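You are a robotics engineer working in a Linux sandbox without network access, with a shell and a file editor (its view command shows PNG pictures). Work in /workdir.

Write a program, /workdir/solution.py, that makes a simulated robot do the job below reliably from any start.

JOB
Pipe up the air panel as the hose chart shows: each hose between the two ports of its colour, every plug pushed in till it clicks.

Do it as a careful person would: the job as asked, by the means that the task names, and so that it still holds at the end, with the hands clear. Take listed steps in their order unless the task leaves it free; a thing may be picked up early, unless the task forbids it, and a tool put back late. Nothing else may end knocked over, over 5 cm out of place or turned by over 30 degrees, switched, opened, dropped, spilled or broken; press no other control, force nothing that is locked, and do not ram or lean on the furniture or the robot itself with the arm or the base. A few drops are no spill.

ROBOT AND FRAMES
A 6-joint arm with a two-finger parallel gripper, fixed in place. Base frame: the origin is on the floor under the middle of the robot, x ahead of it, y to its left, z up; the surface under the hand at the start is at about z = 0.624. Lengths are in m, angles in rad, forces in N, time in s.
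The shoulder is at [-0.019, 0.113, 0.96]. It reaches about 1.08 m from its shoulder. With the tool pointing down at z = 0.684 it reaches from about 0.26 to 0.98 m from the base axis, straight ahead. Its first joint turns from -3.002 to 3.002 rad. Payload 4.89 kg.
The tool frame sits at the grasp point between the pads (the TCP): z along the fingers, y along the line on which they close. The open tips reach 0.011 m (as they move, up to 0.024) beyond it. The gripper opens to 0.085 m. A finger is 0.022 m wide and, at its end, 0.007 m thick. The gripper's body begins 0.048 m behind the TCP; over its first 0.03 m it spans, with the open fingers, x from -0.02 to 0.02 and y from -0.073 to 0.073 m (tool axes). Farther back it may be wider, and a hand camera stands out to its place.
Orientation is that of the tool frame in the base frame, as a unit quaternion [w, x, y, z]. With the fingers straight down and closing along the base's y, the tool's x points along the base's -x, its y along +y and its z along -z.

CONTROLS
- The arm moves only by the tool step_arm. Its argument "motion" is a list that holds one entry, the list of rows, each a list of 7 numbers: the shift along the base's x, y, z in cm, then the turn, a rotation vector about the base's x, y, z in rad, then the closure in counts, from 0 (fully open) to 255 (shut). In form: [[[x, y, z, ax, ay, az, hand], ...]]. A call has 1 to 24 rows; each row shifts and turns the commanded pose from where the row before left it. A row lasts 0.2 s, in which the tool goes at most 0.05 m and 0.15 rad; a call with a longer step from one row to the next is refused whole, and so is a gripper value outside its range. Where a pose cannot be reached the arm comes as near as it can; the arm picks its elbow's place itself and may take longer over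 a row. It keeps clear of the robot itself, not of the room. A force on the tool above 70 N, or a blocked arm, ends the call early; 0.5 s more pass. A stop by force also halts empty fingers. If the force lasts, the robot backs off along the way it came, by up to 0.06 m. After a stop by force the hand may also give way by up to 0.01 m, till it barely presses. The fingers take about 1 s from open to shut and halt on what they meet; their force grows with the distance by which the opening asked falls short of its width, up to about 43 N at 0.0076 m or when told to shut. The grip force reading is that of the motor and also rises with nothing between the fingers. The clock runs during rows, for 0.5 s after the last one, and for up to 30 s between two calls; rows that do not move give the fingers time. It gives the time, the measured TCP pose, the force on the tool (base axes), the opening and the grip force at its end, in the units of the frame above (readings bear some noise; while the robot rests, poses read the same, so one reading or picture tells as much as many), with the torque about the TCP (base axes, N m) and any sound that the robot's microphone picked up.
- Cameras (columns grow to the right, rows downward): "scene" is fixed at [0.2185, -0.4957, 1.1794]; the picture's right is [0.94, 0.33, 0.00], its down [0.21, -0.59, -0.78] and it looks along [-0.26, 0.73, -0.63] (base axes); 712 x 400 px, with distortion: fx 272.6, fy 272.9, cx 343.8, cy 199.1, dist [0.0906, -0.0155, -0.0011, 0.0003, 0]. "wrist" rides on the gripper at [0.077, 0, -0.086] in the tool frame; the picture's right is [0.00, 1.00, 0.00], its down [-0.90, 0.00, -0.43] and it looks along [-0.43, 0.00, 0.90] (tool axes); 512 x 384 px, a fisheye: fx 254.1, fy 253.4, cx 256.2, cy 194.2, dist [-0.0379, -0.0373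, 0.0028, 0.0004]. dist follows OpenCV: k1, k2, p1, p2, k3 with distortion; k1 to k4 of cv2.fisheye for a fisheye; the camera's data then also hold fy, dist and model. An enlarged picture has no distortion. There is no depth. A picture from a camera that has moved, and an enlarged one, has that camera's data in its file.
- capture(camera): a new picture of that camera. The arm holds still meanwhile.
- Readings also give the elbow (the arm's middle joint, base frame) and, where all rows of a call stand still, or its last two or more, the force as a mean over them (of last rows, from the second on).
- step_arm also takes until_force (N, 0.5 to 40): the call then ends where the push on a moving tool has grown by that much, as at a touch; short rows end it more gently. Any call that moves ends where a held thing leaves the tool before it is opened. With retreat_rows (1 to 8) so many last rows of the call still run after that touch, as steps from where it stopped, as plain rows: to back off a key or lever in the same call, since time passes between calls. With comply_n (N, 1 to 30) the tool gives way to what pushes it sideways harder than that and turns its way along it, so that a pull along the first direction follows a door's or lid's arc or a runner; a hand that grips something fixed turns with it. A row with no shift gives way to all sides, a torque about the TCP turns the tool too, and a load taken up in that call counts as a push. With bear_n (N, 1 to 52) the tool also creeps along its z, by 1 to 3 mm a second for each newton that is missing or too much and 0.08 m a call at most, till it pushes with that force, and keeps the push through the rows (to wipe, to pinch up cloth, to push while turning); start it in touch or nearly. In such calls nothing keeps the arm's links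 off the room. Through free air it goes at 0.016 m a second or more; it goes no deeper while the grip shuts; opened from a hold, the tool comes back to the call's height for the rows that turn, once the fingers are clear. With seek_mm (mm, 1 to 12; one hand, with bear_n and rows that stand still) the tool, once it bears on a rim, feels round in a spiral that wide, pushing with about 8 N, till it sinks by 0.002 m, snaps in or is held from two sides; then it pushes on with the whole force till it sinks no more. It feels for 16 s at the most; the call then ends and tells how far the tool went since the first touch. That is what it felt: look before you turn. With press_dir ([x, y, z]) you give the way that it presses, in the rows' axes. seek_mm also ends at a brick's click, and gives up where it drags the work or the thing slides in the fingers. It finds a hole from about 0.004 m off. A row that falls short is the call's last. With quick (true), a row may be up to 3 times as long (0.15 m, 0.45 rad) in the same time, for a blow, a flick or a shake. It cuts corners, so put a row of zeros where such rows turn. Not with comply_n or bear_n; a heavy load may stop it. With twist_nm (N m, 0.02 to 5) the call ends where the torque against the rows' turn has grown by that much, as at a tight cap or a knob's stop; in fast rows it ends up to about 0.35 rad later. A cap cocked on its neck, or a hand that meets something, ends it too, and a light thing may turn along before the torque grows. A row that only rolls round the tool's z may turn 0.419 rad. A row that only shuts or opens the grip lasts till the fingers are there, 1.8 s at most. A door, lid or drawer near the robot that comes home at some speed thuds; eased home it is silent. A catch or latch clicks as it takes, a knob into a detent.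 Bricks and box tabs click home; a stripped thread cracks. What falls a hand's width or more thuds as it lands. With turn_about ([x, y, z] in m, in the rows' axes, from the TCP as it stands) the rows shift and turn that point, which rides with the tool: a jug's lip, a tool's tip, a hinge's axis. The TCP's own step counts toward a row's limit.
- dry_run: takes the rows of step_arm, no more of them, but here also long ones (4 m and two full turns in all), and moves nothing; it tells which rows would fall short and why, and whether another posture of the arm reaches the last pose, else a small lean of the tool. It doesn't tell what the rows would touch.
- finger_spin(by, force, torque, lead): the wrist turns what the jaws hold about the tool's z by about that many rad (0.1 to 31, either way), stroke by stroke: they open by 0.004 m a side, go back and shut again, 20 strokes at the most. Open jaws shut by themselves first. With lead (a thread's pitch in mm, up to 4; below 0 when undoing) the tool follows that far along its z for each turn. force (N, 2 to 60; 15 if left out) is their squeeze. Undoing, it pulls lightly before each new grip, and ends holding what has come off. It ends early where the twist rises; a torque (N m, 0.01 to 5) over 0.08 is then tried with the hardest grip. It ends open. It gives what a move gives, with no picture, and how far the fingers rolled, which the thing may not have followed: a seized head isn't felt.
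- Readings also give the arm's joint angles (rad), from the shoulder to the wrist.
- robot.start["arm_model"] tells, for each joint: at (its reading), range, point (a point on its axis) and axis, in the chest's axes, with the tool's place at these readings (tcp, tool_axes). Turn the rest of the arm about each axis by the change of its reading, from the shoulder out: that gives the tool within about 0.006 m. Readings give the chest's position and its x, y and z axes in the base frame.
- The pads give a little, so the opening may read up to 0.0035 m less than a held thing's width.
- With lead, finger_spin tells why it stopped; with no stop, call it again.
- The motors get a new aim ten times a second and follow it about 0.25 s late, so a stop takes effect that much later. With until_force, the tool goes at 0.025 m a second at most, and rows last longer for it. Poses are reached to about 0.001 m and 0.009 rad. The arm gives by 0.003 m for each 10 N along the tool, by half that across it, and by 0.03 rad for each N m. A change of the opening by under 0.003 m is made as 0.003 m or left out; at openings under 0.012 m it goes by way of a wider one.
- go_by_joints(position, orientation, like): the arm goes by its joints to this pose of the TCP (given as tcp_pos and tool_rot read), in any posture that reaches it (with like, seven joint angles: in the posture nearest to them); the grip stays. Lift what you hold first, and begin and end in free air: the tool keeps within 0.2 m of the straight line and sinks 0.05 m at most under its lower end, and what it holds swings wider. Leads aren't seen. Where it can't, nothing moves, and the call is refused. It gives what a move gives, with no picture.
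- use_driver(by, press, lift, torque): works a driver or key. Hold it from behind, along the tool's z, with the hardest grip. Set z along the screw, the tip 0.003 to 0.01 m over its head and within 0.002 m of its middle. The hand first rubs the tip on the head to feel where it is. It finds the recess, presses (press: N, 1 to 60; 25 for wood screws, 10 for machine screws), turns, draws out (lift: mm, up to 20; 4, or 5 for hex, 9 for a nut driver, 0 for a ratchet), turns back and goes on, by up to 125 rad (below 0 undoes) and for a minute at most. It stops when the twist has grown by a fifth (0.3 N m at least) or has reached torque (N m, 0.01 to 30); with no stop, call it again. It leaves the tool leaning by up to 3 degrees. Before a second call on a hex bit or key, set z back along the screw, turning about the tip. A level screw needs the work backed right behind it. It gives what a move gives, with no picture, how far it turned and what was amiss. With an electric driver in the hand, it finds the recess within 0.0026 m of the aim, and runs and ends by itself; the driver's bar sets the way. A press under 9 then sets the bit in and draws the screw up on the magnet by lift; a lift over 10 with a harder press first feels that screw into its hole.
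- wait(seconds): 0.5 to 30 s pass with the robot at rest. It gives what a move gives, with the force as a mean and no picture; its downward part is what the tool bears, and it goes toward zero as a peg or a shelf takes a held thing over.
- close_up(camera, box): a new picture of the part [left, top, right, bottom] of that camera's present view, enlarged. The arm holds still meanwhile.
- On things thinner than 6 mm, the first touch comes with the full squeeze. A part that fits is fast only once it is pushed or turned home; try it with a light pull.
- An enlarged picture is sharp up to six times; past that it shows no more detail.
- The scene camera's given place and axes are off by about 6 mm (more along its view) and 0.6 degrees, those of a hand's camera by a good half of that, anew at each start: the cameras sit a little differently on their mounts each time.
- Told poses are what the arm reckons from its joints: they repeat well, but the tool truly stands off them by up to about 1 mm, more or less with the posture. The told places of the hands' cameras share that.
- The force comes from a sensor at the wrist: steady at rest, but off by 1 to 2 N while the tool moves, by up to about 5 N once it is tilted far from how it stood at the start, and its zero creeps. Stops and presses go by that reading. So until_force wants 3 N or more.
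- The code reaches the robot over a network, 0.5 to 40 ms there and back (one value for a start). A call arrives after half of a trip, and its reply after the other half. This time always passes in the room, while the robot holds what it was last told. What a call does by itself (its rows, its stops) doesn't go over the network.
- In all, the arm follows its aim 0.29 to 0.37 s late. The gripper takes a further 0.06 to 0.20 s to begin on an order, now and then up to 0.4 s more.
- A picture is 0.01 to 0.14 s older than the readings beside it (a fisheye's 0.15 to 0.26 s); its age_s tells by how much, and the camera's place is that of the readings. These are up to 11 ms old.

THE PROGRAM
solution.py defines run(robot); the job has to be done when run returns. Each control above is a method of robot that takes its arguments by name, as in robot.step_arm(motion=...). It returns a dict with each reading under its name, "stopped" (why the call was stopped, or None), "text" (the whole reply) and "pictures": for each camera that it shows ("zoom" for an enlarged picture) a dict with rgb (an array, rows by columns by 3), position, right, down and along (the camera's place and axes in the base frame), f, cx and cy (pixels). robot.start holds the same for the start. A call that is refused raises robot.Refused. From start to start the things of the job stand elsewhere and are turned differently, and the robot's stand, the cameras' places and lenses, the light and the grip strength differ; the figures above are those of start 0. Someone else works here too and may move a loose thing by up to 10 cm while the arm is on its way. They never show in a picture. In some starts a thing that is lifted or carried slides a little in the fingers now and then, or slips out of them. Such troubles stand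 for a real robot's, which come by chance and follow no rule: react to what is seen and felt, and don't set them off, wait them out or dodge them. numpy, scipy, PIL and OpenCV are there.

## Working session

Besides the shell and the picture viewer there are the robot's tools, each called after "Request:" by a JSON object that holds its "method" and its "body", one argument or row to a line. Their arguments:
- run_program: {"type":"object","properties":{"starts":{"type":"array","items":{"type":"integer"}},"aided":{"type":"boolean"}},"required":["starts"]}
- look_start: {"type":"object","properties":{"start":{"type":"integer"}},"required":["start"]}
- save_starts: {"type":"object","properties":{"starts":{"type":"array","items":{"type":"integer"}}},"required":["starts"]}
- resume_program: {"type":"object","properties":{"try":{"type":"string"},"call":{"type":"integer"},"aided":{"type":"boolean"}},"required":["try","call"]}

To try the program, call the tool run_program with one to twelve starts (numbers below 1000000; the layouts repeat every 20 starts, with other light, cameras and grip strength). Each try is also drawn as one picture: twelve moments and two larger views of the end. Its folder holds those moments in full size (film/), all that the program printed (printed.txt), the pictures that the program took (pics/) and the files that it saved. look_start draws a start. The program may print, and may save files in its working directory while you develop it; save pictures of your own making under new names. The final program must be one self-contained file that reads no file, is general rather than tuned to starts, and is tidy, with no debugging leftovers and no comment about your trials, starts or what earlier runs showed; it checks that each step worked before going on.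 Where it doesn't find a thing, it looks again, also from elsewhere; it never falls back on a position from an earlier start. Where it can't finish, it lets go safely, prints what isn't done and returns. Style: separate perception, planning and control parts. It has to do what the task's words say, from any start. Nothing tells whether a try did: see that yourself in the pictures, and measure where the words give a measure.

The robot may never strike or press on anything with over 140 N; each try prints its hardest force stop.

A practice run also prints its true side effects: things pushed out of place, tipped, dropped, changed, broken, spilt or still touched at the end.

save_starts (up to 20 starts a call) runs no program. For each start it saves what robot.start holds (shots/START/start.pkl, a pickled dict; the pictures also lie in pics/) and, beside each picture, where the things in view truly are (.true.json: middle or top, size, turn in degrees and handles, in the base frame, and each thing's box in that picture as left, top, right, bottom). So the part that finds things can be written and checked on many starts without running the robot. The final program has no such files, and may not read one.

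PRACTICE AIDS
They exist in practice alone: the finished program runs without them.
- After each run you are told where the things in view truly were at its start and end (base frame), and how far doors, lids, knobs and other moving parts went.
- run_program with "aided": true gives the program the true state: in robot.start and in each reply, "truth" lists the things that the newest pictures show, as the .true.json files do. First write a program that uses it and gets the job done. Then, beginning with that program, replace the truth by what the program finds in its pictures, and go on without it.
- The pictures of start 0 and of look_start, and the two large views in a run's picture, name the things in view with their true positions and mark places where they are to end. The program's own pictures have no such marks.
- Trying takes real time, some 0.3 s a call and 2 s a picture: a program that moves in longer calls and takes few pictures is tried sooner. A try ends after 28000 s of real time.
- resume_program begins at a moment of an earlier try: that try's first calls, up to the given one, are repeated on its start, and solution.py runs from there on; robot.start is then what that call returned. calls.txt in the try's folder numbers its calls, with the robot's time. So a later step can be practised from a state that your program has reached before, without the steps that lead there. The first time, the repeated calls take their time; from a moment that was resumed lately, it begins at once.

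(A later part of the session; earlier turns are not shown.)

Request:
{"method": "run_program", "body": {
  "starts": [140,141,142,143,144,145,146,147,148,149]
}}

```text
start 140: the program ran to its end; ended at 1314 s after 710 calls; force stops 0; side effects: none; picture: runs/039_start140/film.png
truly, at the start (base frame, m): yellow hose middle [0.205, 0.537, 0.621]; yellow plug middle [0.31, 0.625, 0.624], turned -64.0 degrees; yellow plug middle [0.339, 0.567, 0.624], turned -64.0 degrees; blue hose middle [0.323, 0.455, 0.621]; blue plug middle [0.41, 0.561, 0.624], turned -53.0 degrees; blue plug middle [0.448, 0.51, 0.624], turned -53.0 degrees; green hose middle [0.396, 0.385, 0.621]; green plug middle [0.495, 0.48, 0.624], turned -59.0 degrees; green plug middle [0.528, 0.425, 0.624], turned -59.0 degrees; black hose middle [0.52, 0.284, 0.621]; black plug middle [0.592, 0.4, 0.624], turned -45.0 degrees; black plug middle [0.637, 0.355, 0.624], turned -45.0 degrees; red hose middle [0.617, 0.193, 0.623]; red plug middle [0.686, 0.308, 0.624], turned -44.0 degrees; red plug middle [0.719, 0.281, 0.624], turned -36.0 degrees; orange hose middle [0.602, 0.124, 0.623]
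truly, at the end (base frame, m): yellow hose middle [0.509, 0.352, 0.641]; yellow plug middle [0.552, 0.488, 0.662], turned -40.0 degrees; yellow plug middle [0.635, 0.416, 0.662], turned -41.0 degrees; blue hose middle [0.434, 0.434, 0.642]; blue plug middle [0.415, 0.605, 0.662], turned -39.0 degrees; blue plug middle [0.604, 0.442, 0.662], turned -42.0 degrees; green hose middle [0.659, 0.223, 0.644]; green plug middle [0.696, 0.364, 0.662], turned -40.0 degrees; green plug middle [0.794, 0.279, 0.662], turned -41.0 degrees; black hose middle [0.325, 0.513, 0.642]; black plug middle [0.355, 0.657, 0.662], turned -40.0 degrees; black plug middle [0.468, 0.559, 0.662], turned -41.0 degrees; red hose middle [0.622, 0.255, 0.641]; red plug middle [0.665, 0.39, 0.662], turned -40.0 degrees; red plug middle [0.748, 0.318, 0.662], turned -41.0 degrees; orange hose middle [0.37, 0.476, 0.648]
Done: every plug clicked into its port and is seen there.

start 141: the program ran to its end; ended at 1227 s after 666 calls; force stops 0; side effects: none; picture: runs/039_start141/film.png
truly, at the start (base frame, m): yellow hose middle [0.141, 0.69, 0.624]; yellow plug middle [0.221, 0.802, 0.627], turned -49.0 degrees; yellow plug middle [0.263, 0.754, 0.627], turned -49.0 degrees; blue hose middle [0.273, 0.534, 0.624]; blue plug middle [0.281, 0.67, 0.627], turned -17.0 degrees; blue plug middle [0.342, 0.652, 0.627], turned -17.0 degrees; green hose middle [0.327, 0.534, 0.627]; green plug middle [0.393, 0.648, 0.629], turned 157.0 degrees; green plug middle [0.445, 0.581, 0.627], turned 105.0 degrees; black hose middle [0.445, 0.418, 0.624]; black plug middle [0.493, 0.538, 0.627], turned -39.0 degrees; black plug middle [0.535, 0.525, 0.627], turned -29.0 degrees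; red hose middle [0.558, 0.371, 0.625]; red plug middle [0.575, 0.505, 0.627], turned -21.0 degrees; red plug middle [0.626, 0.49, 0.627], turned -17.0 degrees; orange hose middle [0.599, 0.33, 0.625]
truly, at the end (base frame, m): yellow hose middle [0.438, 0.537, 0.644]; yellow plug middle [0.484, 0.672, 0.665], turned -42.0 degrees; yellow plug middle [0.565, 0.598, 0.665], turned -42.0 degrees; blue hose middle [0.365, 0.621, 0.645]; blue plug middle [0.35, 0.792, 0.665], turned -41.0 degrees; blue plug middle [0.535, 0.625, 0.665], turned -44.0 degrees; green hose middle [0.592, 0.399, 0.651]; green plug middle [0.721, 0.458, 0.665], turned 137.0 degrees; green plug middle [0.625, 0.544, 0.665], turned 139.0 degrees; black hose middle [0.26, 0.7, 0.645]; black plug middle [0.291, 0.846, 0.665], turned -42.0 degrees; black plug middle [0.402, 0.746, 0.665], turned -42.0 degrees; red hose middle [0.548, 0.439, 0.643]; red plug middle [0.595, 0.571, 0.665], turned -42.0 degrees; red plug middle [0.676, 0.498, 0.665], turned -42.0 degrees; orange hose middle [0.302, 0.665, 0.648]
Done: every plug clicked into its port and is seen there.

start 142: the program ran to its end; ended at 3061 s after 2136 calls; force stops 0; side effects: none; picture: runs/039_start142/film.png
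truly, at the start (base frame, m): yellow hose middle [0.278, 0.707, 0.633]; yellow plug middle [0.385, 0.793, 0.636], turned -65.0 degrees; yellow plug middle [0.412, 0.735, 0.636], turned -65.0 degrees; blue hose middle [0.42, 0.507, 0.634]; blue plug middle [0.418, 0.645, 0.636], turned -13.0 degrees; blue plug middle [0.477, 0.629, 0.636], turned -10.0 degrees; green hose middle [0.478, 0.452, 0.634]; green plug middle [0.516, 0.572, 0.636], turned -34.0 degrees; green plug middle [0.566, 0.566, 0.636], turned -28.0 degrees; black hose middle [0.559, 0.415, 0.633]; black plug middle [0.622, 0.537, 0.636], turned -41.0 degrees; black plug middle [0.67, 0.494, 0.636], turned -41.0 degrees; red hose middle [0.615, 0.328, 0.634]; red plug middle [0.698, 0.433, 0.636], turned -48.0 degrees; red plug middle [0.709, 0.419, 0.636], turned -36.0 degrees; orange hose middle [0.693, 0.303, 0.635]
truly, at the end (base frame, m): yellow hose middle [0.569, 0.397, 0.663]; yellow plug middle [0.61, 0.528, 0.674], turned -47.0 degrees; yellow plug middle [0.682, 0.446, 0.674], turned -51.0 degrees; blue hose middle [0.499, 0.482, 0.655]; blue plug middle [0.49, 0.662, 0.674], turned -47.0 degrees; blue plug middle [0.655, 0.474, 0.674], turned -48.0 degrees; green hose middle [0.644, 0.319, 0.681]; green plug middle [0.762, 0.332, 0.686], turned 10.0 degrees; green plug middle [0.734, 0.385, 0.674], turned 130.0 degrees; black hose middle [0.392, 0.582, 0.654]; black plug middle [0.439, 0.724, 0.674], turned -48.0 degrees; black plug middle [0.538, 0.611, 0.674], turned -50.0 degrees; red hose middle [0.647, 0.286, 0.655]; red plug middle [0.78, 0.331, 0.674], turned 132.0 degrees; red plug middle [0.708, 0.414, 0.674], turned 132.0 degrees; orange hose middle [0.429, 0.542, 0.655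]
Not done (ports counted from the left): blue in port 3, blue in port 7, green in port 10, green in port 12, black in port 1, black in port 4, red in port 9, red in port 11, orange in port 2, orange in port 5.

start 143: the program ran to its end; ended at 1414 s after 746 calls; force stops 0; side effects: none; picture: runs/039_start143/film.png
truly, at the start (base frame, m): yellow hose middle [0.201, 0.594, 0.625]; yellow plug middle [0.213, 0.726, 0.628], turned -11.0 degrees; yellow plug middle [0.275, 0.714, 0.628], turned -11.0 degrees; blue hose middle [0.239, 0.511, 0.625]; blue plug middle [0.271, 0.644, 0.628], turned -27.0 degrees; blue plug middle [0.328, 0.615, 0.628], turned -27.0 degrees; green hose middle [0.352, 0.45, 0.627]; green plug middle [0.413, 0.576, 0.628], turned -39.0 degrees; green plug middle [0.455, 0.532, 0.628], turned -35.0 degrees; black hose middle [0.396, 0.39, 0.627]; black plug middle [0.482, 0.491, 0.629], turned -57.0 degrees; black plug middle [0.528, 0.444, 0.628], turned -56.0 degrees; red hose middle [0.493, 0.258, 0.625]; red plug middle [0.531, 0.39, 0.628], turned -29.0 degrees; red plug middle [0.587, 0.358, 0.628], turned -29.0 degrees; orange hose middle [0.621, 0.232, 0.625]
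truly, at the end (base frame, m): yellow hose middle [0.443, 0.459, 0.645]; yellow plug middle [0.495, 0.585, 0.666], turned -41.0 degrees; yellow plug middle [0.578, 0.513, 0.666], turned -41.0 degrees; blue hose middle [0.377, 0.532, 0.647]; blue plug middle [0.36, 0.703, 0.666], turned -40.0 degrees; blue plug middle [0.548, 0.539, 0.666], turned -43.0 degrees; green hose middle [0.602, 0.32, 0.647]; green plug middle [0.639, 0.46, 0.666], turned -40.0 degrees; green plug middle [0.736, 0.375, 0.666], turned -42.0 degrees; black hose middle [0.271, 0.609, 0.648]; black plug middle [0.299, 0.756, 0.666], turned -41.0 degrees; black plug middle [0.412, 0.657, 0.666], turned -41.0 degrees; red hose middle [0.565, 0.352, 0.645]; red plug middle [0.608, 0.487, 0.666], turned -41.0 degrees; red plug middle [0.691, 0.414, 0.666], turned -41.0 degrees; orange hose middle [0.315, 0.574, 0.646]
Done: every plug clicked into its port and is seen there.

start 144: the program ran to its end; ended at 1272 s after 704 calls; force stops 0; side effects: none; picture: runs/039_start144/film.png
truly, at the start (base frame, m): yellow hose middle [0.099, 0.594, 0.617]; yellow plug middle [0.207, 0.679, 0.62], turned -65.0 degrees; yellow plug middle [0.234, 0.621, 0.62], turned -65.0 degrees; blue hose middle [0.223, 0.449, 0.619]; blue plug middle [0.324, 0.547, 0.62], turned -61.0 degrees; blue plug middle [0.366, 0.455, 0.62], turned -74.0 degrees; green hose middle [0.317, 0.433, 0.617]; green plug middle [0.384, 0.554, 0.62], turned -43.0 degrees; green plug middle [0.437, 0.502, 0.62], turned -46.0 degrees; black hose middle [0.431, 0.319, 0.618]; black plug middle [0.447, 0.455, 0.62], turned -20.0 degrees; black plug middle [0.512, 0.432, 0.62], turned -23.0 degrees;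 red hose middle [0.409, 0.298, 0.621]; red plug middle [0.512, 0.375, 0.62], turned 131.0 degrees; red plug middle [0.54, 0.314, 0.62], turned 95.0 degrees; orange hose middle [0.567, 0.19, 0.617]
truly, at the end (base frame, m): yellow hose middle [0.437, 0.425, 0.637]; yellow plug middle [0.493, 0.555, 0.658], turned -46.0 degrees; yellow plug middle [0.568, 0.476, 0.658], turned -47.0 degrees; blue hose middle [0.37, 0.515, 0.639]; blue plug middle [0.541, 0.505, 0.658], turned 132.0 degrees; blue plug middle [0.37, 0.686, 0.658], turned 135.0 degrees; green hose middle [0.573, 0.281, 0.639]; green plug middle [0.624, 0.417, 0.658], turned -46.0 degrees; green plug middle [0.713, 0.323, 0.658], turned -47.0 degrees; black hose middle [0.272, 0.602, 0.638]; black plug middle [0.315, 0.744, 0.658], turned -46.0 degrees; black plug middle [0.417, 0.636, 0.658], turned -47.0 degrees; red hose middle [0.54, 0.316, 0.637]; red plug middle [0.596, 0.446, 0.658], turned -46.0 degrees; red plug middle [0.671, 0.367, 0.658], turned -47.0 degrees; orange hose middle [0.312, 0.562, 0.64]
Done: every plug clicked into its port and is seen there.

start 145: the program ran to its end; ended at 1320 s after 719 calls; force stops 0; side effects: none; picture: runs/039_start145/film.png
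truly, at the start (base frame, m): yellow hose middle [0.274, 0.516, 0.616]; yellow plug middle [0.283, 0.652, 0.619], turned -21.0 degrees; yellow plug middle [0.346, 0.635, 0.619], turned -17.0 degrees; blue hose middle [0.295, 0.41, 0.617]; blue plug middle [0.367, 0.521, 0.619], turned 153.0 degrees; blue plug middle [0.403, 0.475, 0.621], turned 113.0 degrees; green hose middle [0.406, 0.309, 0.619]; green plug middle [0.43, 0.438, 0.619], turned -22.0 degrees; green plug middle [0.445, 0.437, 0.619], turned -6.0 degrees; black hose middle [0.436, 0.259, 0.617]; black plug middle [0.523, 0.359, 0.619], turned 143.0 degrees; black plug middle [0.563, 0.279, 0.621], turned 92.0 degrees; red hose middle [0.505, 0.185, 0.616]; red plug middle [0.602, 0.282, 0.619], turned -59.0 degrees; red plug middle [0.636, 0.227, 0.619], turned -59.0 degrees; orange hose middle [0.522, 0.081, 0.616]
truly, at the end (base frame, m): yellow hose middle [0.473, 0.343, 0.637]; yellow plug middle [0.543, 0.466, 0.657], turned -51.0 degrees; yellow plug middle [0.611, 0.38, 0.657], turned -52.0 degrees; blue hose middle [0.417, 0.435, 0.637]; blue plug middle [0.586, 0.411, 0.657], turned 127.0 degrees; blue plug middle [0.431, 0.606, 0.657], turned 130.0 degrees; green hose middle [0.599, 0.187, 0.637]; green plug middle [0.661, 0.317, 0.657], turned -51.0 degrees; green plug middle [0.742, 0.216, 0.657], turned -52.0 degrees; black hose middle [0.327, 0.53, 0.639]; black plug middle [0.474, 0.552, 0.657], turned 128.0 degrees; black plug middle [0.381, 0.669, 0.657], turned 128.0 degrees; red hose middle [0.568, 0.225, 0.636]; red plug middle [0.636, 0.348, 0.657], turned -51.0 degrees; red plug middle [0.704, 0.262, 0.657], turned -52.0 degrees; orange hose middle [0.363, 0.488, 0.636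]
Done: every plug clicked into its port and is seen there.

start 146: the program ran to its end; ended at 1173 s after 636 calls; force stops 0; side effects: none; picture: runs/039_start146/film.png
truly, at the start (base frame, m): yellow hose middle [0.256, 0.495, 0.627]; yellow plug middle [0.338, 0.605, 0.63], turned -50.0 degrees; yellow plug middle [0.379, 0.556, 0.63], turned -50.0 degrees; blue hose middle [0.339, 0.274, 0.627]; blue plug middle [0.399, 0.404, 0.63], turned -40.0 degrees; blue plug middle [0.474, 0.322, 0.63], turned -56.0 degrees; green hose middle [0.43, 0.298, 0.629]; green plug middle [0.466, 0.431, 0.63], turned -30.0 degrees; green plug middle [0.534, 0.392, 0.63], turned -34.0 degrees; black hose middle [0.487, 0.256, 0.63]; black plug middle [0.59, 0.338, 0.631], turned 142.0 degrees; black plug middle [0.567, 0.367, 0.63], turned 133.0 degrees; red hose middle [0.541, 0.173, 0.627]; red plug middle [0.656, 0.231, 0.63], turned -79.0 degrees; red plug middle [0.674, 0.205, 0.63], turned -65.0 degrees; orange hose middle [0.731, -0.009, 0.627]
truly, at the end (base frame, m): yellow hose middle [0.517, 0.281, 0.65]; yellow plug middle [0.571, 0.414, 0.668], turned -46.0 degrees; yellow plug middle [0.648, 0.335, 0.668], turned -46.0 degrees; blue hose middle [0.449, 0.372, 0.647]; blue plug middle [0.446, 0.543, 0.668], turned -45.0 degrees; blue plug middle [0.62, 0.364, 0.668], turned -48.0 degrees; green hose middle [0.655, 0.139, 0.65]; green plug middle [0.703, 0.277, 0.668], turned -45.0 degrees; green plug middle [0.793, 0.184, 0.668], turned -47.0 degrees; black hose middle [0.35, 0.458, 0.651]; black plug middle [0.495, 0.493, 0.668], turned 133.0 degrees; black plug middle [0.391, 0.601, 0.668], turned 135.0 degrees; red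 hose middle [0.621, 0.175, 0.647]; red plug middle [0.676, 0.306, 0.668], turned -46.0 degrees; red plug middle [0.752, 0.227, 0.668], turned -46.0 degrees; orange hose middle [0.392, 0.418, 0.647]
Done: every plug clicked into its port and is seen there.

start 147: the program ran to its end; ended at 1457 s after 805 calls; force stops 0; side effects: none; picture: runs/039_start147/film.png
truly, at the start (base frame, m): yellow hose middle [0.165, 0.563, 0.62]; yellow plug middle [0.169, 0.7, 0.623], turned -15.0 degrees; yellow plug middle [0.231, 0.684, 0.623], turned -15.0 degrees; blue hose middle [0.198, 0.486, 0.622]; blue plug middle [0.264, 0.592, 0.624], turned 157.0 degrees; blue plug middle [0.307, 0.562, 0.623], turned 119.0 degrees; green hose middle [0.297, 0.41, 0.62]; green plug middle [0.38, 0.517, 0.623], turned -50.0 degrees; green plug middle [0.416, 0.477, 0.623], turned -50.0 degrees; black hose middle [0.383, 0.379, 0.62]; black plug middle [0.477, 0.478, 0.623], turned -58.0 degrees; black plug middle [0.512, 0.424, 0.623], turned -57.0 degrees; red hose middle [0.504, 0.266, 0.622]; red plug middle [0.573, 0.388, 0.623], turned -41.0 degrees; red plug middle [0.612, 0.343, 0.623], turned -39.0 degrees; orange hose middle [0.501, 0.17, 0.622]
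truly, at the end (base frame, m): yellow hose middle [0.456, 0.4, 0.641]; yellow plug middle [0.494, 0.537, 0.661], turned -38.0 degrees; yellow plug middle [0.58, 0.469, 0.661], turned -39.0 degrees; blue hose middle [0.378, 0.479, 0.641]; blue plug middle [0.548, 0.494, 0.661], turned 140.0 degrees; blue plug middle [0.353, 0.649, 0.661], turned 144.0 degrees; green hose middle [0.612, 0.278, 0.64]; green plug middle [0.642, 0.419, 0.661], turned -38.0 degrees; green plug middle [0.744, 0.339, 0.661], turned -39.0 degrees; black hose middle [0.268, 0.551, 0.641]; black plug middle [0.29, 0.698, 0.661], turned -38.0 degrees; black plug middle [0.407, 0.605, 0.661], turned -40.0 degrees; red hose middle [0.572, 0.309, 0.646]; red plug middle [0.697, 0.376, 0.661], turned 142.0 degrees; red plug middle [0.611, 0.444, 0.661], turned 142.0 degrees; orange hose middle [0.323, 0.514, 0.641]
Done: every plug clicked into its port and is seen there.

start 148: the program ran to its end; ended at 1433 s after 761 calls; force stops 0; side effects: none; picture: runs/039_start148/film.png
truly, at the start (base frame, m): yellow hose middle [0.139, 0.565, 0.625]; yellow plug middle [0.249, 0.647, 0.628], turned -67.0 degrees; yellow plug middle [0.274, 0.588, 0.628], turned -67.0 degrees; blue hose middle [0.219, 0.46, 0.625]; blue plug middle [0.309, 0.563, 0.628], turned -55.0 degrees; blue plug middle [0.346, 0.511, 0.628], turned -55.0 degrees; green hose middle [0.344, 0.344, 0.627]; green plug middle [0.412, 0.466, 0.628], turned -41.0 degrees; green plug middle [0.447, 0.427, 0.628], turned -36.0 degrees; black hose middle [0.407, 0.304, 0.626]; black plug middle [0.495, 0.404, 0.628], turned -55.0 degrees; black plug middle [0.536, 0.359, 0.628], turned -55.0 degrees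; red hose middle [0.499, 0.184, 0.625]; red plug middle [0.574, 0.299, 0.628], turned -47.0 degrees; red plug middle [0.618, 0.252, 0.628], turned -47.0 degrees; orange hose middle [0.627, 0.086, 0.625]
truly, at the end (base frame, m): yellow hose middle [0.431, 0.386, 0.647]; yellow plug middle [0.492, 0.515, 0.666], turned -48.0 degrees; yellow plug middle [0.565, 0.432, 0.666], turned -49.0 degrees; blue hose middle [0.371, 0.474, 0.646]; blue plug middle [0.373, 0.649, 0.666], turned -47.0 degrees; blue plug middle [0.538, 0.462, 0.666], turned -51.0 degrees; green hose middle [0.563, 0.24, 0.644]; green plug middle [0.617, 0.372, 0.666], turned -49.0 degrees; green plug middle [0.704, 0.275, 0.666], turned -49.0 degrees; black hose middle [0.273, 0.569, 0.646]; black plug middle [0.32, 0.71, 0.666], turned -48.0 degrees; black plug middle [0.419, 0.597, 0.666], turned -49.0 degrees; red hose middle [0.529, 0.276, 0.646]; red plug middle [0.591, 0.402, 0.666], turned -48.0 degrees; red plug middle [0.664, 0.32, 0.666], turned -49.0 degrees; orange hose middle [0.312, 0.527, 0.646]
Done: every plug clicked into its port and is seen there.

start 149: the program ran to its end; ended at 1652 s after 930 calls; force stops 0; side effects: none; picture: runs/039_start149/film.png
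truly, at the start (base frame, m): yellow hose middle [0.182, 0.558, 0.617]; yellow plug middle [0.23, 0.688, 0.618], turned -32.0 degrees; yellow plug middle [0.279, 0.653, 0.618], turned -33.0 degrees; blue hose middle [0.23, 0.605, 0.615]; blue plug middle [0.287, 0.735, 0.618], turned -35.0 degrees; blue plug middle [0.326, 0.692, 0.618], turned -30.0 degrees; green hose middle [0.26, 0.566, 0.618]; green plug middle [0.381, 0.62, 0.618], turned -78.0 degrees; green plug middle [0.391, 0.596, 0.618], turned -66.0 degrees; black hose middle [0.44, 0.383, 0.617]; black plug middle [0.459, 0.522, 0.618], turned -18.0 degrees; black plug middle [0.498, 0.499, 0.618], turned -13.0 degrees; red hose middle [0.49, 0.343, 0.617]; red plug middle [0.554, 0.458, 0.618], turned -42.0 degrees; red plug middle [0.581, 0.441, 0.618], turned -30.0 degrees; orange hose middle [0.512, 0.316, 0.618]
truly, at the end (base frame, m): yellow hose middle [0.44, 0.51, 0.646]; yellow plug middle [0.555, 0.566, 0.656], turned 141.0 degrees; yellow plug middle [0.47, 0.635, 0.656], turned -36.0 degrees; blue hose middle [0.353, 0.579, 0.632]; blue plug middle [0.329, 0.746, 0.656], turned -37.0 degrees; blue plug middle [0.524, 0.591, 0.656], turned -40.0 degrees; green hose middle [0.587, 0.376, 0.635]; green plug middle [0.619, 0.516, 0.656], turned -38.0 degrees; green plug middle [0.72, 0.436, 0.656], turned -39.0 degrees; black hose middle [0.246, 0.648, 0.636]; black plug middle [0.266, 0.796, 0.656], turned -38.0 degrees; black plug middle [0.384, 0.703, 0.656], turned -39.0 degrees; red hose middle [0.543, 0.413, 0.634]; red plug middle [0.587, 0.541, 0.656], turned -38.0 degrees; red plug middle [0.673, 0.473, 0.656], turned -39.0 degrees; orange hose middle [0.325, 0.603, 0.637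]
Done: every plug clicked into its port and is seen there.
```

```bash
cd /workdir && ls runs/039_start142 && ls runs/039_start142/pics | wc -l && ls runs/039_start142/film && cat runs/039_start142/printed.txt | head -40 && wc -l src/*.py && md5sum solution.py
```

```text
calls.txt
film
film.png
pics
printed.txt
solution.py
1548
00_0s.png
01_90s.png
02_145s.png
03_295s.png
04_460s.png
05_788s.png
06_974s.png
07_1352s.png
08_1663s.png
09_2269s.png
10_2648s.png
11_3061s.png
Not done (ports counted from the left): blue in port 3, blue in port 7, green in port 10, green in port 12, black in port 1, black in port 4, red in port 9, red in port 11, orange in port 2, orange in port 5.
  171 src/00_head.py
   74 src/10_panel.py
   53 src/15_chart.py
  211 src/20_plugs.py
   71 src/25_held.py
  316 src/40_plan.py
  107 src/50_arm.py
  348 src/60_job.py
 1351 total
863a6118d26890e7c879de70a93985c6  solution.py
```

```bash
cd /workdir && cat src/60_job.py
```

```text
# ---------------------------------------------------------------------------------------------------------------------
# Control: the job
# ---------------------------------------------------------------------------------------------------------------------

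MAX_ROUNDS = 80
MAX_EMPTY_SURVEYS = 6
TRAVEL_HEIGHT = 0.11
CLEAR_HEIGHT = 0.17
HANG_HEIGHT = 0.50
DRAW_OUT = 0.035
SNAG_FORCE = 7
GIVE = 0.0003  # of the arm, in m for each N
GRIP_BOX = (186, 168, 326, 342)  # the part of the hand's picture that shows what the fingers hold

# Where the camera stands to see the bores: side, front, height, swing and lean.
BORE_VIEWS = ((0.00, 0.22, 0.17, 0.0, 0.85), (-0.20, 0.20, 0.17, 0.0, 0.80), (-0.30, 0.10, 0.22, -0.7, 0.30),
              (-0.19, 0.11, 0.20, 0.0, 0.15), (-0.06, 0.10, 0.22, 0.7, 0.30), (0.00, 0.11, 0.20, 0.0, 0.15),
              (0.06, 0.10, 0.22, -0.7, 0.30), (0.19, 0.11, 0.20, 0.0, 0.15), (0.30, 0.10, 0.22, 0.7, 0.30),
              (0.20, 0.20, 0.17, 0.0, 0.80))

# How far to the right and up the aim is shifted, one go after another, while the plug meets the port's face.
BORE_SEARCH = 0.0022 * np.array([(0, 0), (0, 1), (0, -1), (0, 2), (1, 0.5), (-1, 0.5), (0, -2), (1, -0.5), (-1, -0.5)])
LOG = []  #DBG
def note(kind, **data):  #DBG
    LOG.append(kind)  #DBG
    flat = {k: ([x.picture for x in v] if k == 'views' else vars(v) if hasattr(v, '__dataclass_fields__') else v) for k, v in data.items()}  #DBG
    pickle.dump(flat, open('n%03d_%s.pkl' % (len(LOG), kind), 'wb'))  #DBG
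    return len(LOG)  #DBG


class Job:
    """What is known of the panel and the hoses, and the steps that pipe it up."""

    def __init__(self, robot):
        self.arm = Arm(robot)
        self.panel = None
        self.chart = None
        self.gain = None  # the white balance of the newest view of the bench
        self.seated = {}  # the colour of the plug that has clicked into each filled port
        self.parked = {}  # the lanes that have been tried for laying each hose down
        self.put_off = []  # places of plugs whose move came to nothing
        self.misses = []  # places where a grasp failed

    # Looking

    def find_panel(self):
        """Finds the ports and the camera's true seat, trying from several sides; tells whether it did."""
        arm = self.arm
        home, view = arm.position, arm.first_view()
        for turn in (0, 0.3, -0.3, 0.6, -0.6):
            if turn:
                arm.move(np.array([*arm.position[:2], home[2]]))
                arm.move(Rotation.from_rotvec(turn * UP).apply(home), facing(yaw_of(home) + turn, 0.4))
                view = arm.wide_view()
            spots = hose_spots(view)
            if len(spots) < 100:
                continue
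            middle = np.median(spots, axis=0)
            yaw = yaw_of(middle)
            arm.move(middle - 0.10 * heading(yaw + turn) + 0.22 * UP, facing(yaw + turn / 2, 0.7))
            rough = find_port_row(arm.wide_view())
            fit = rough and fit_panel(self.bore_views(rough), rough)
            if fit:
                self.panel, arm.mount = fit
                note('cal', ports=self.panel.ports, mount=arm.mount)  #DBG
                return True
        return False

    def bore_views(self, panel):
        views = []
        for side, front, height, swing, lean in BORE_VIEWS:
            self.arm.place_camera(panel.at(side, front, height), facing(panel.yaw + swing, lean))
            views.append(self.arm.close_view((116, 80, 396, 235)))
        return views

    def find_chart(self):
        """Reads the chart, trying from several places; tells whether it did."""
        for side, half_width in ((0, 125), (-0.1, 115), (0.1, 115), (-0.05, 100), (0.05, 100), (0, 145)):
            self.arm.place_camera(self.panel.at(side, 0.19, 0.30), facing(self.panel.yaw, 1.25))
            self.chart = read_chart(self.arm.close_view((256 - half_width, 10, 256 + half_width, 230)))
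            if self.chart:
                return True
        return False

    def look_down(self, stations, size):
        """Views of the bench and their colour maps, for pairs of the camera's place and the point to look at."""
        views, maps = [], []
        for place, point in stations:
            self.arm.place_camera(place, facing(self.panel.yaw))
            views.append(self.arm.aimed_view(point, size))
            self.gain = white_balance(views[-1], self.panel)
            maps.append(colour_maps(views[-1], self.gain))
        return views, maps

    def survey(self, offset):
        """Looks over the bench: forgets plugs that have left their ports and gives the hoses as they lie."""
        panel = self.panel
        sides = np.linspace(-0.4, 0.4, 6) + offset
        if panel.place_of(self.arm.position)[0] > 0:
            sides = sides[::-1]
        views, maps = self.look_down([(panel.at(side, 0.22, 0.42), panel.at(side, 0.16, 0)) for side in sides], 206)
        SITS.clear()  #DBG
        self.seated = {port: colour for port, colour in self.seated.items()
                       if sits_in(port, colour, views, maps, panel)}
        hoses = find_hoses(*bench_map(views, maps, panel), panel, self.seated)  #DBG
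        log('survey', note('survey', views=views, seated=self.seated), ' '.join('%s(%.3f %.3f %d %.2f)' % (COLOURS[p.colour][:3], *self.panel.place_of(p.centre)[:2], np.degrees(wrap(yaw_of(p.axis) - self.panel.yaw)), p.score) for h in hoses for p in h.plugs), 'sits', *SITS)  #DBG
        return hoses  #DBG
        return find_hoses(*bench_map(views, maps, panel), panel, self.seated)

    def close_look(self, expected):
        """The plug and what lies round it, as seen from three sides; a plug that does not show has no score."""
        panel = self.panel
        middle = expected.centre - 0.02 * expected.axis
        side, front, _ = panel.place_of(middle)
        places = panel.at(side + np.array([0, -0.07, 0.07]), max(front, 0.06) + np.array([0.10, 0, 0]), 0.25)
        views, maps = self.look_down([(place, middle) for place in places], 160)
        plug = locate_plug(expected, views, maps, panel) or replace(expected, score=0.0)
        log('   look', note('look', views=views, expected=expected, plug=plug, seated=self.seated))  #DBG
        return plug, *solid_points(middle, views, maps, panel)

    def look_at_hold(self, side, colour, depth):
        """How the plug sits in the fingers, as seen over two backgrounds, or None if it cannot be plugged in so."""
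        arm, views = self.arm, []
        for front in (LAY_FRONT + 0.055, LAY_FRONT):
            if not self.go(side, front, TRAVEL_HEIGHT, until_force=SNAG_FORCE):
                return None
            views.append(arm.close_view(GRIP_BOX))
        hold = find_hold(views, arm.position, arm.axes, depth)
        n = note('held', views=views, position=arm.position, axes=arm.axes, depth=depth, colour=colour, truth=None, width=arm.width)  #DBG
        log('   held', n, arm.width, np.round((hold.tip - PLUG_TIP * hold.axis) * 1000, 1), 'pitch %.0f margin %.2f score %.1f' % (np.degrees(hold.pitch), find_hold.margin, hold.score))  #DBG
        wrong = is_other_colour(colour, hold, views[-1], self.gain, arm.position, arm.axes)
        return hold if hold.usable and self.holds(SLEEVE_RADIUS) and not (arm.slipping or wrong) else None

    def holds(self, radius):
        return abs(self.arm.width - 2 * radius + 0.001) < 0.003

    # Handling

    def go(self, side, front, height, **options):
        return self.arm.move_upright(self.panel.at(side, front, height), self.panel.yaw, **options)

    def go_to_height(self, height, **options):
        return self.arm.move(np.array([*self.arm.position[:2], self.panel.bench_z + height]), **options)

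    def pick(self, grasp, lean):
        """Closes the fingers on a sleeve or a hose; tells whether they hold something of its width."""
        arm, panel = self.arm, self.panel
        yaw = yaw_of(grasp.axis)
        across = heading(yaw + np.pi / 2)
        on_bench = panel.bench_z + FINGER_REACH * np.cos(lean) + FINGER_HALF_WIDTH * np.sin(lean) + TIP_CLEARANCE
        target = grasp.point + max(GRIP_DEPTH, on_bench - grasp.point[2]) * (UP - np.tan(lean) * heading(yaw))
        beside = target + grasp.sideways * across
        entry = beside + grasp.swerve * across
        skim = (2 * grasp.radius + 0.0015) * UP
        arm.set_opening(grasp.opening)
        if not (arm.move_upright(np.array([*entry[:2], panel.bench_z + TRAVEL_HEIGHT]), yaw, lean)
                and arm.move(entry + skim, facing(yaw, lean), pace=0.005, until_force=8)
                and arm.move(beside + skim, pace=0.004, until_force=8)):
            return False
        arm.move(beside - 0.003 * UP, pace=0.003, until_force=10, settle=1)
        log('   touch at', np.round((arm.position - beside) * 1000, 1), 'height %.1f' % (1000 * (arm.position[2] - panel.bench_z)), 'w', arm.width, arm.force)  #DBG
        if arm.position[2] > target[2] + 0.003:
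            return False
        arm.move(np.array([*target[:2], arm.position[2] + TIP_CLEARANCE]), pace=0.003)
        arm.set_opening(0)
        log('   shut', arm.width, 'height %.1f' % (1000 * (arm.position[2] - panel.bench_z)), arm.force)  #DBG
        return self.holds(grasp.radius)

    def carry(self, move, grasp, front):
        """Takes the held end to its lane; a loose hose goes hanging free, so that it lands on top of all others."""
        side = self.panel.place_of(self.arm.position)[0]
        if not self.go_to_height(TRAVEL_HEIGHT, until_force=SNAG_FORCE):
            return False
        if move.landing is not None:
            lead = PARKED_SPREAD if grasp.radius == SLEEVE_RADIUS else 0.03
            over = move.landing - np.copysign(lead, move.landing - move.side)
            if not (self.go(side, front - 0.02, HANG_HEIGHT, until_force=SNAG_FORCE)
                    and self.go(over, front - 0.02, HANG_HEIGHT, pace=0.02, settle=8)
                    and self.go(over, front - 0.02, 0.38, pace=0.02, settle=0)
                    and self.go((over + move.side) / 2, front - 0.01, 0.20, pace=0.02)):
                return False
        return self.go(move.side, front, TRAVEL_HEIGHT, until_force=SNAG_FORCE) and self.holds(grasp.radius)

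    def lay_down(self):
        """Lowers whatever the fingers hold till it rests on something."""
        if self.arm.width > 0.002:
            self.go_to_height(FINGER_REACH + 0.003, until_force=4)

    def let_go(self):
        """Opens the fingers a little and draws them up and away from the panel."""
        arm = self.arm
        if arm.closure == SHUT:
            arm.set_opening(max(arm.width + 0.009, 0.023))
        if self.panel.place_of(arm.position)[2] < TRAVEL_HEIGHT:
            self.go_to_height(TRAVEL_HEIGHT, pace=0.015, settle=0)
        side, front, height = self.panel.place_of(arm.position)
        self.go(side, max(front, LAY_FRONT), max(height, CLEAR_HEIGHT), settle=0)
        arm.closure = 0.0

    def push(self, at_face, rest_force):
        """Pushes the plug till it clicks or resists, more firmly once it is in the bore; gives how far it went in."""
        arm, inward = self.arm, self.panel.inward
        for _ in range(14):
            force = arm.force - rest_force
            resistance, depth = -force @ inward, (arm.position - at_face) @ inward
            log('      push', np.round(np.array([self.panel.right, inward, UP]) @ (arm.position - at_face) * 1000, 1), np.round(np.array([self.panel.right, inward, UP]) @ force, 1))  #DBG
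            limit = 20 if arm.clicked else np.interp(depth, (0.0025, 0.005, 0.008), (13, 22, 34))
            if resistance > limit - 3 or depth > 0.02 or arm.halted:
                break
            relief = 0.4 * GIVE * (force + resistance * inward) * (depth > 0.003)
            step = min((limit - resistance) * GIVE, 0.005) + max(-depth - 0.001, 0)
            arm.shift(step * inward + relief, pace=0.002)
        arm.shift(-GIVE * resistance * inward)
        return depth

    def push_home(self, at_face):
        """Pushes the plug in, with a second grip if it sticks or slides in the first; tells whether it clicked."""
        arm = self.arm
        rest_force, arm.clicked, arm.halted = arm.force, False, False
        if self.push(at_face, rest_force) > 0.006 and not (arm.clicked or arm.halted):
            log('   REGRIP')  #DBG
            arm.set_opening(0.019)
            arm.shift(-0.005 * self.panel.inward, pace=0.003)
            arm.set_opening(0)
            if self.holds(SLEEVE_RADIUS):
                self.push(at_face - 0.005 * self.panel.inward, rest_force)
        return arm.clicked

    def plug_in(self, port, colour, depth):
        """Puts the held plug into a port and tells whether it clicked; its sleeve lies by depth beyond the TCP."""
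        arm, panel = self.arm, self.panel
        for aside, rise in BORE_SEARCH:
            hold = self.look_at_hold(PORT_OFFSETS[port], colour, depth)
            if hold is None:
                return False
            at_face, axes = pose_at_face(panel, port, hold)
            at_face += aside * panel.right + rise * UP
            stand_off, start = at_face - 0.015 * panel.inward, at_face - 0.006 * panel.inward
            in_line = (arm.move(stand_off + 0.02 * UP, axes, until_force=SNAG_FORCE)
                       and arm.move(stand_off, axes, until_force=SNAG_FORCE)
                       and arm.move(start, axes, pace=0.005, settle=3)
                       and np.linalg.norm(arm.position - start) < 0.003)
            if in_line and self.push_home(at_face):
                return True
            log('   MISSED BORE', aside, rise, in_line)  #DBG
            arm.move(np.array([*stand_off[:2], arm.position[2]]), pace=0.004)
            self.go(PORT_OFFSETS[port], 0.06, TRAVEL_HEIGHT, until_force=SNAG_FORCE)
            if arm.halted or not in_line:
                return False
        return False

    # The course of the job

    def setbacks(self, plug):
        """The cost of going for a plug that is doubtful or has given trouble where it lies."""
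        return 4 * count_near(plug.centre, self.put_off) + 6 * ramp(plug.score, 0.6, 0.3)

    def make(self, move, hoses):
        """Makes a move, or a clearing move if the fingers cannot get at the sleeve; tells whether it worked."""
        arm, panel, colour = self.arm, self.panel, move.plug.colour
        log('STEP', COLOURS[colour], 'to', move.port, move.landing and round(move.landing, 3), 'from', np.round(panel.place_of(move.plug.centre), 3), arm.reading['clock'])  #DBG
        plug, points, colours = self.close_look(move.plug)
        grasp = choose_grasp(plug, points, colours, panel, self.seated, self.misses)
        log('   plug h %.1f pitch %.1f score %.2f' % (1000 * (plug.centre[2] - panel.bench_z), np.degrees(np.arcsin(plug.axis[2])), plug.score), grasp and 'r %.0f open %.1f side %.1f swerve %.0f cost %.1f' % (grasp.radius * 1000, grasp.opening * 1000, grasp.sideways * 1000, grasp.swerve * 1000, grasp.cost))  #DBG
        anchor = next((port for port in self.chart[colour] if port in self.seated), None)
        waits = count_near(move.plug.centre, self.put_off)
        if grasp is None or (anchor is None and is_better_later(plug, grasp, waits)):
            log('   PUT OFF')  #DBG
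            return False
        aside = clearing_move(move.plug, hoses, panel, self.chart[colour], anchor, self.parked.get(colour, []))
        if grasp.radius < SLEEVE_RADIUS or move.plug.score == 0:
            move = aside
            log('   CLEARING', round(move.side, 3), move.landing)  #DBG
        goal = grasp.point if move.port is None else panel.ports[move.port]
        if grasp_lean(grasp, goal): log('   lean %.2f' % grasp_lean(grasp, goal))  #DBG
        if not self.pick(grasp, grasp_lean(grasp, goal)):
            log('   PICK FAILED')  #DBG
            self.misses.append(grasp.point)
            return False
        depth = (plug.centre - arm.position) @ arm.axes[:, 2]
        log('   expect', np.round((plug.centre - arm.position) @ arm.axes * 1000, 1))  #DBG
        if is_overlaid(plug, points, colours):
            log('   DRAW OUT')  #DBG
            arm.shift(-DRAW_OUT * heading(yaw_of(grasp.axis)) + 0.002 * UP, pace=0.005, until_force=SNAG_FORCE)
        if move.port is None:
            self.parked.setdefault(colour, []).append(move.side)
        if not self.carry(move, grasp, LAY_FRONT + min(np.linalg.norm(plug.centre - grasp.point), 0.05)):
            log('   CARRY FAILED', arm.width)  #DBG
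            self.misses.append(grasp.point)
            self.lay_down()
            return False
        if move.port is None:
            self.lay_down()
            return True
        if self.plug_in(move.port, colour, depth):
            self.seated[move.port] = colour
            return True
        log('   PLUG FAILED')  #DBG
        self.go(move.side if anchor is None else aside.side, LAY_FRONT, TRAVEL_HEIGHT, until_force=SNAG_FORCE)
        self.lay_down()
        return False

    def pipe_up(self):
        """Makes moves till a survey shows every port filled, or nothing more can be done."""
        empty_surveys = 0
        for number in range(MAX_ROUNDS):
            hoses = self.survey(offset=0.02 * (number % 3 - 1))
            if len(self.seated) == len(PORT_OFFSETS) or empty_surveys == MAX_EMPTY_SURVEYS:
                return
            move = choose_move(hoses, self.chart, self.seated, self.panel, self.setbacks, self.parked)
            empty_surveys = 0 if move else empty_surveys + 1
            if move:
                if not self.make(move, hoses):
                    self.put_off.append(move.plug.centre)
                self.let_go()

    def give_up(self):
        """Puts down whatever is held and takes the hand clear."""
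        if self.panel:
            if self.arm.closure == SHUT:
                self.lay_down()
            self.let_go()

    def report(self):
        if self.panel is None:
            return "Not done: the panel was not found, so no hose is plugged in."
        if self.chart is None:
            return "Not done: the chart could not be read, so no hose is plugged in."
        missing = [f"{COLOURS[colour]} in port {port + 1}" for colour, ports in self.chart.items()
                   for port in ports if port not in self.seated]
        if missing:
            return f"Not done (ports counted from the left): {', '.join(missing)}."
        return "Done: every plug clicked into its port and is seen there."


def run(robot):
    job = Job(robot)
    try:
        if job.find_panel() and job.find_chart():
            job.pipe_up()
    except robot.Refused as refusal:
        print(f"The robot refused a call: {refusal}")
        with suppress(robot.Refused):
            job.give_up()
    print(job.report())
    print('rounds', LOG.count('survey') - 1)  #DBG
```

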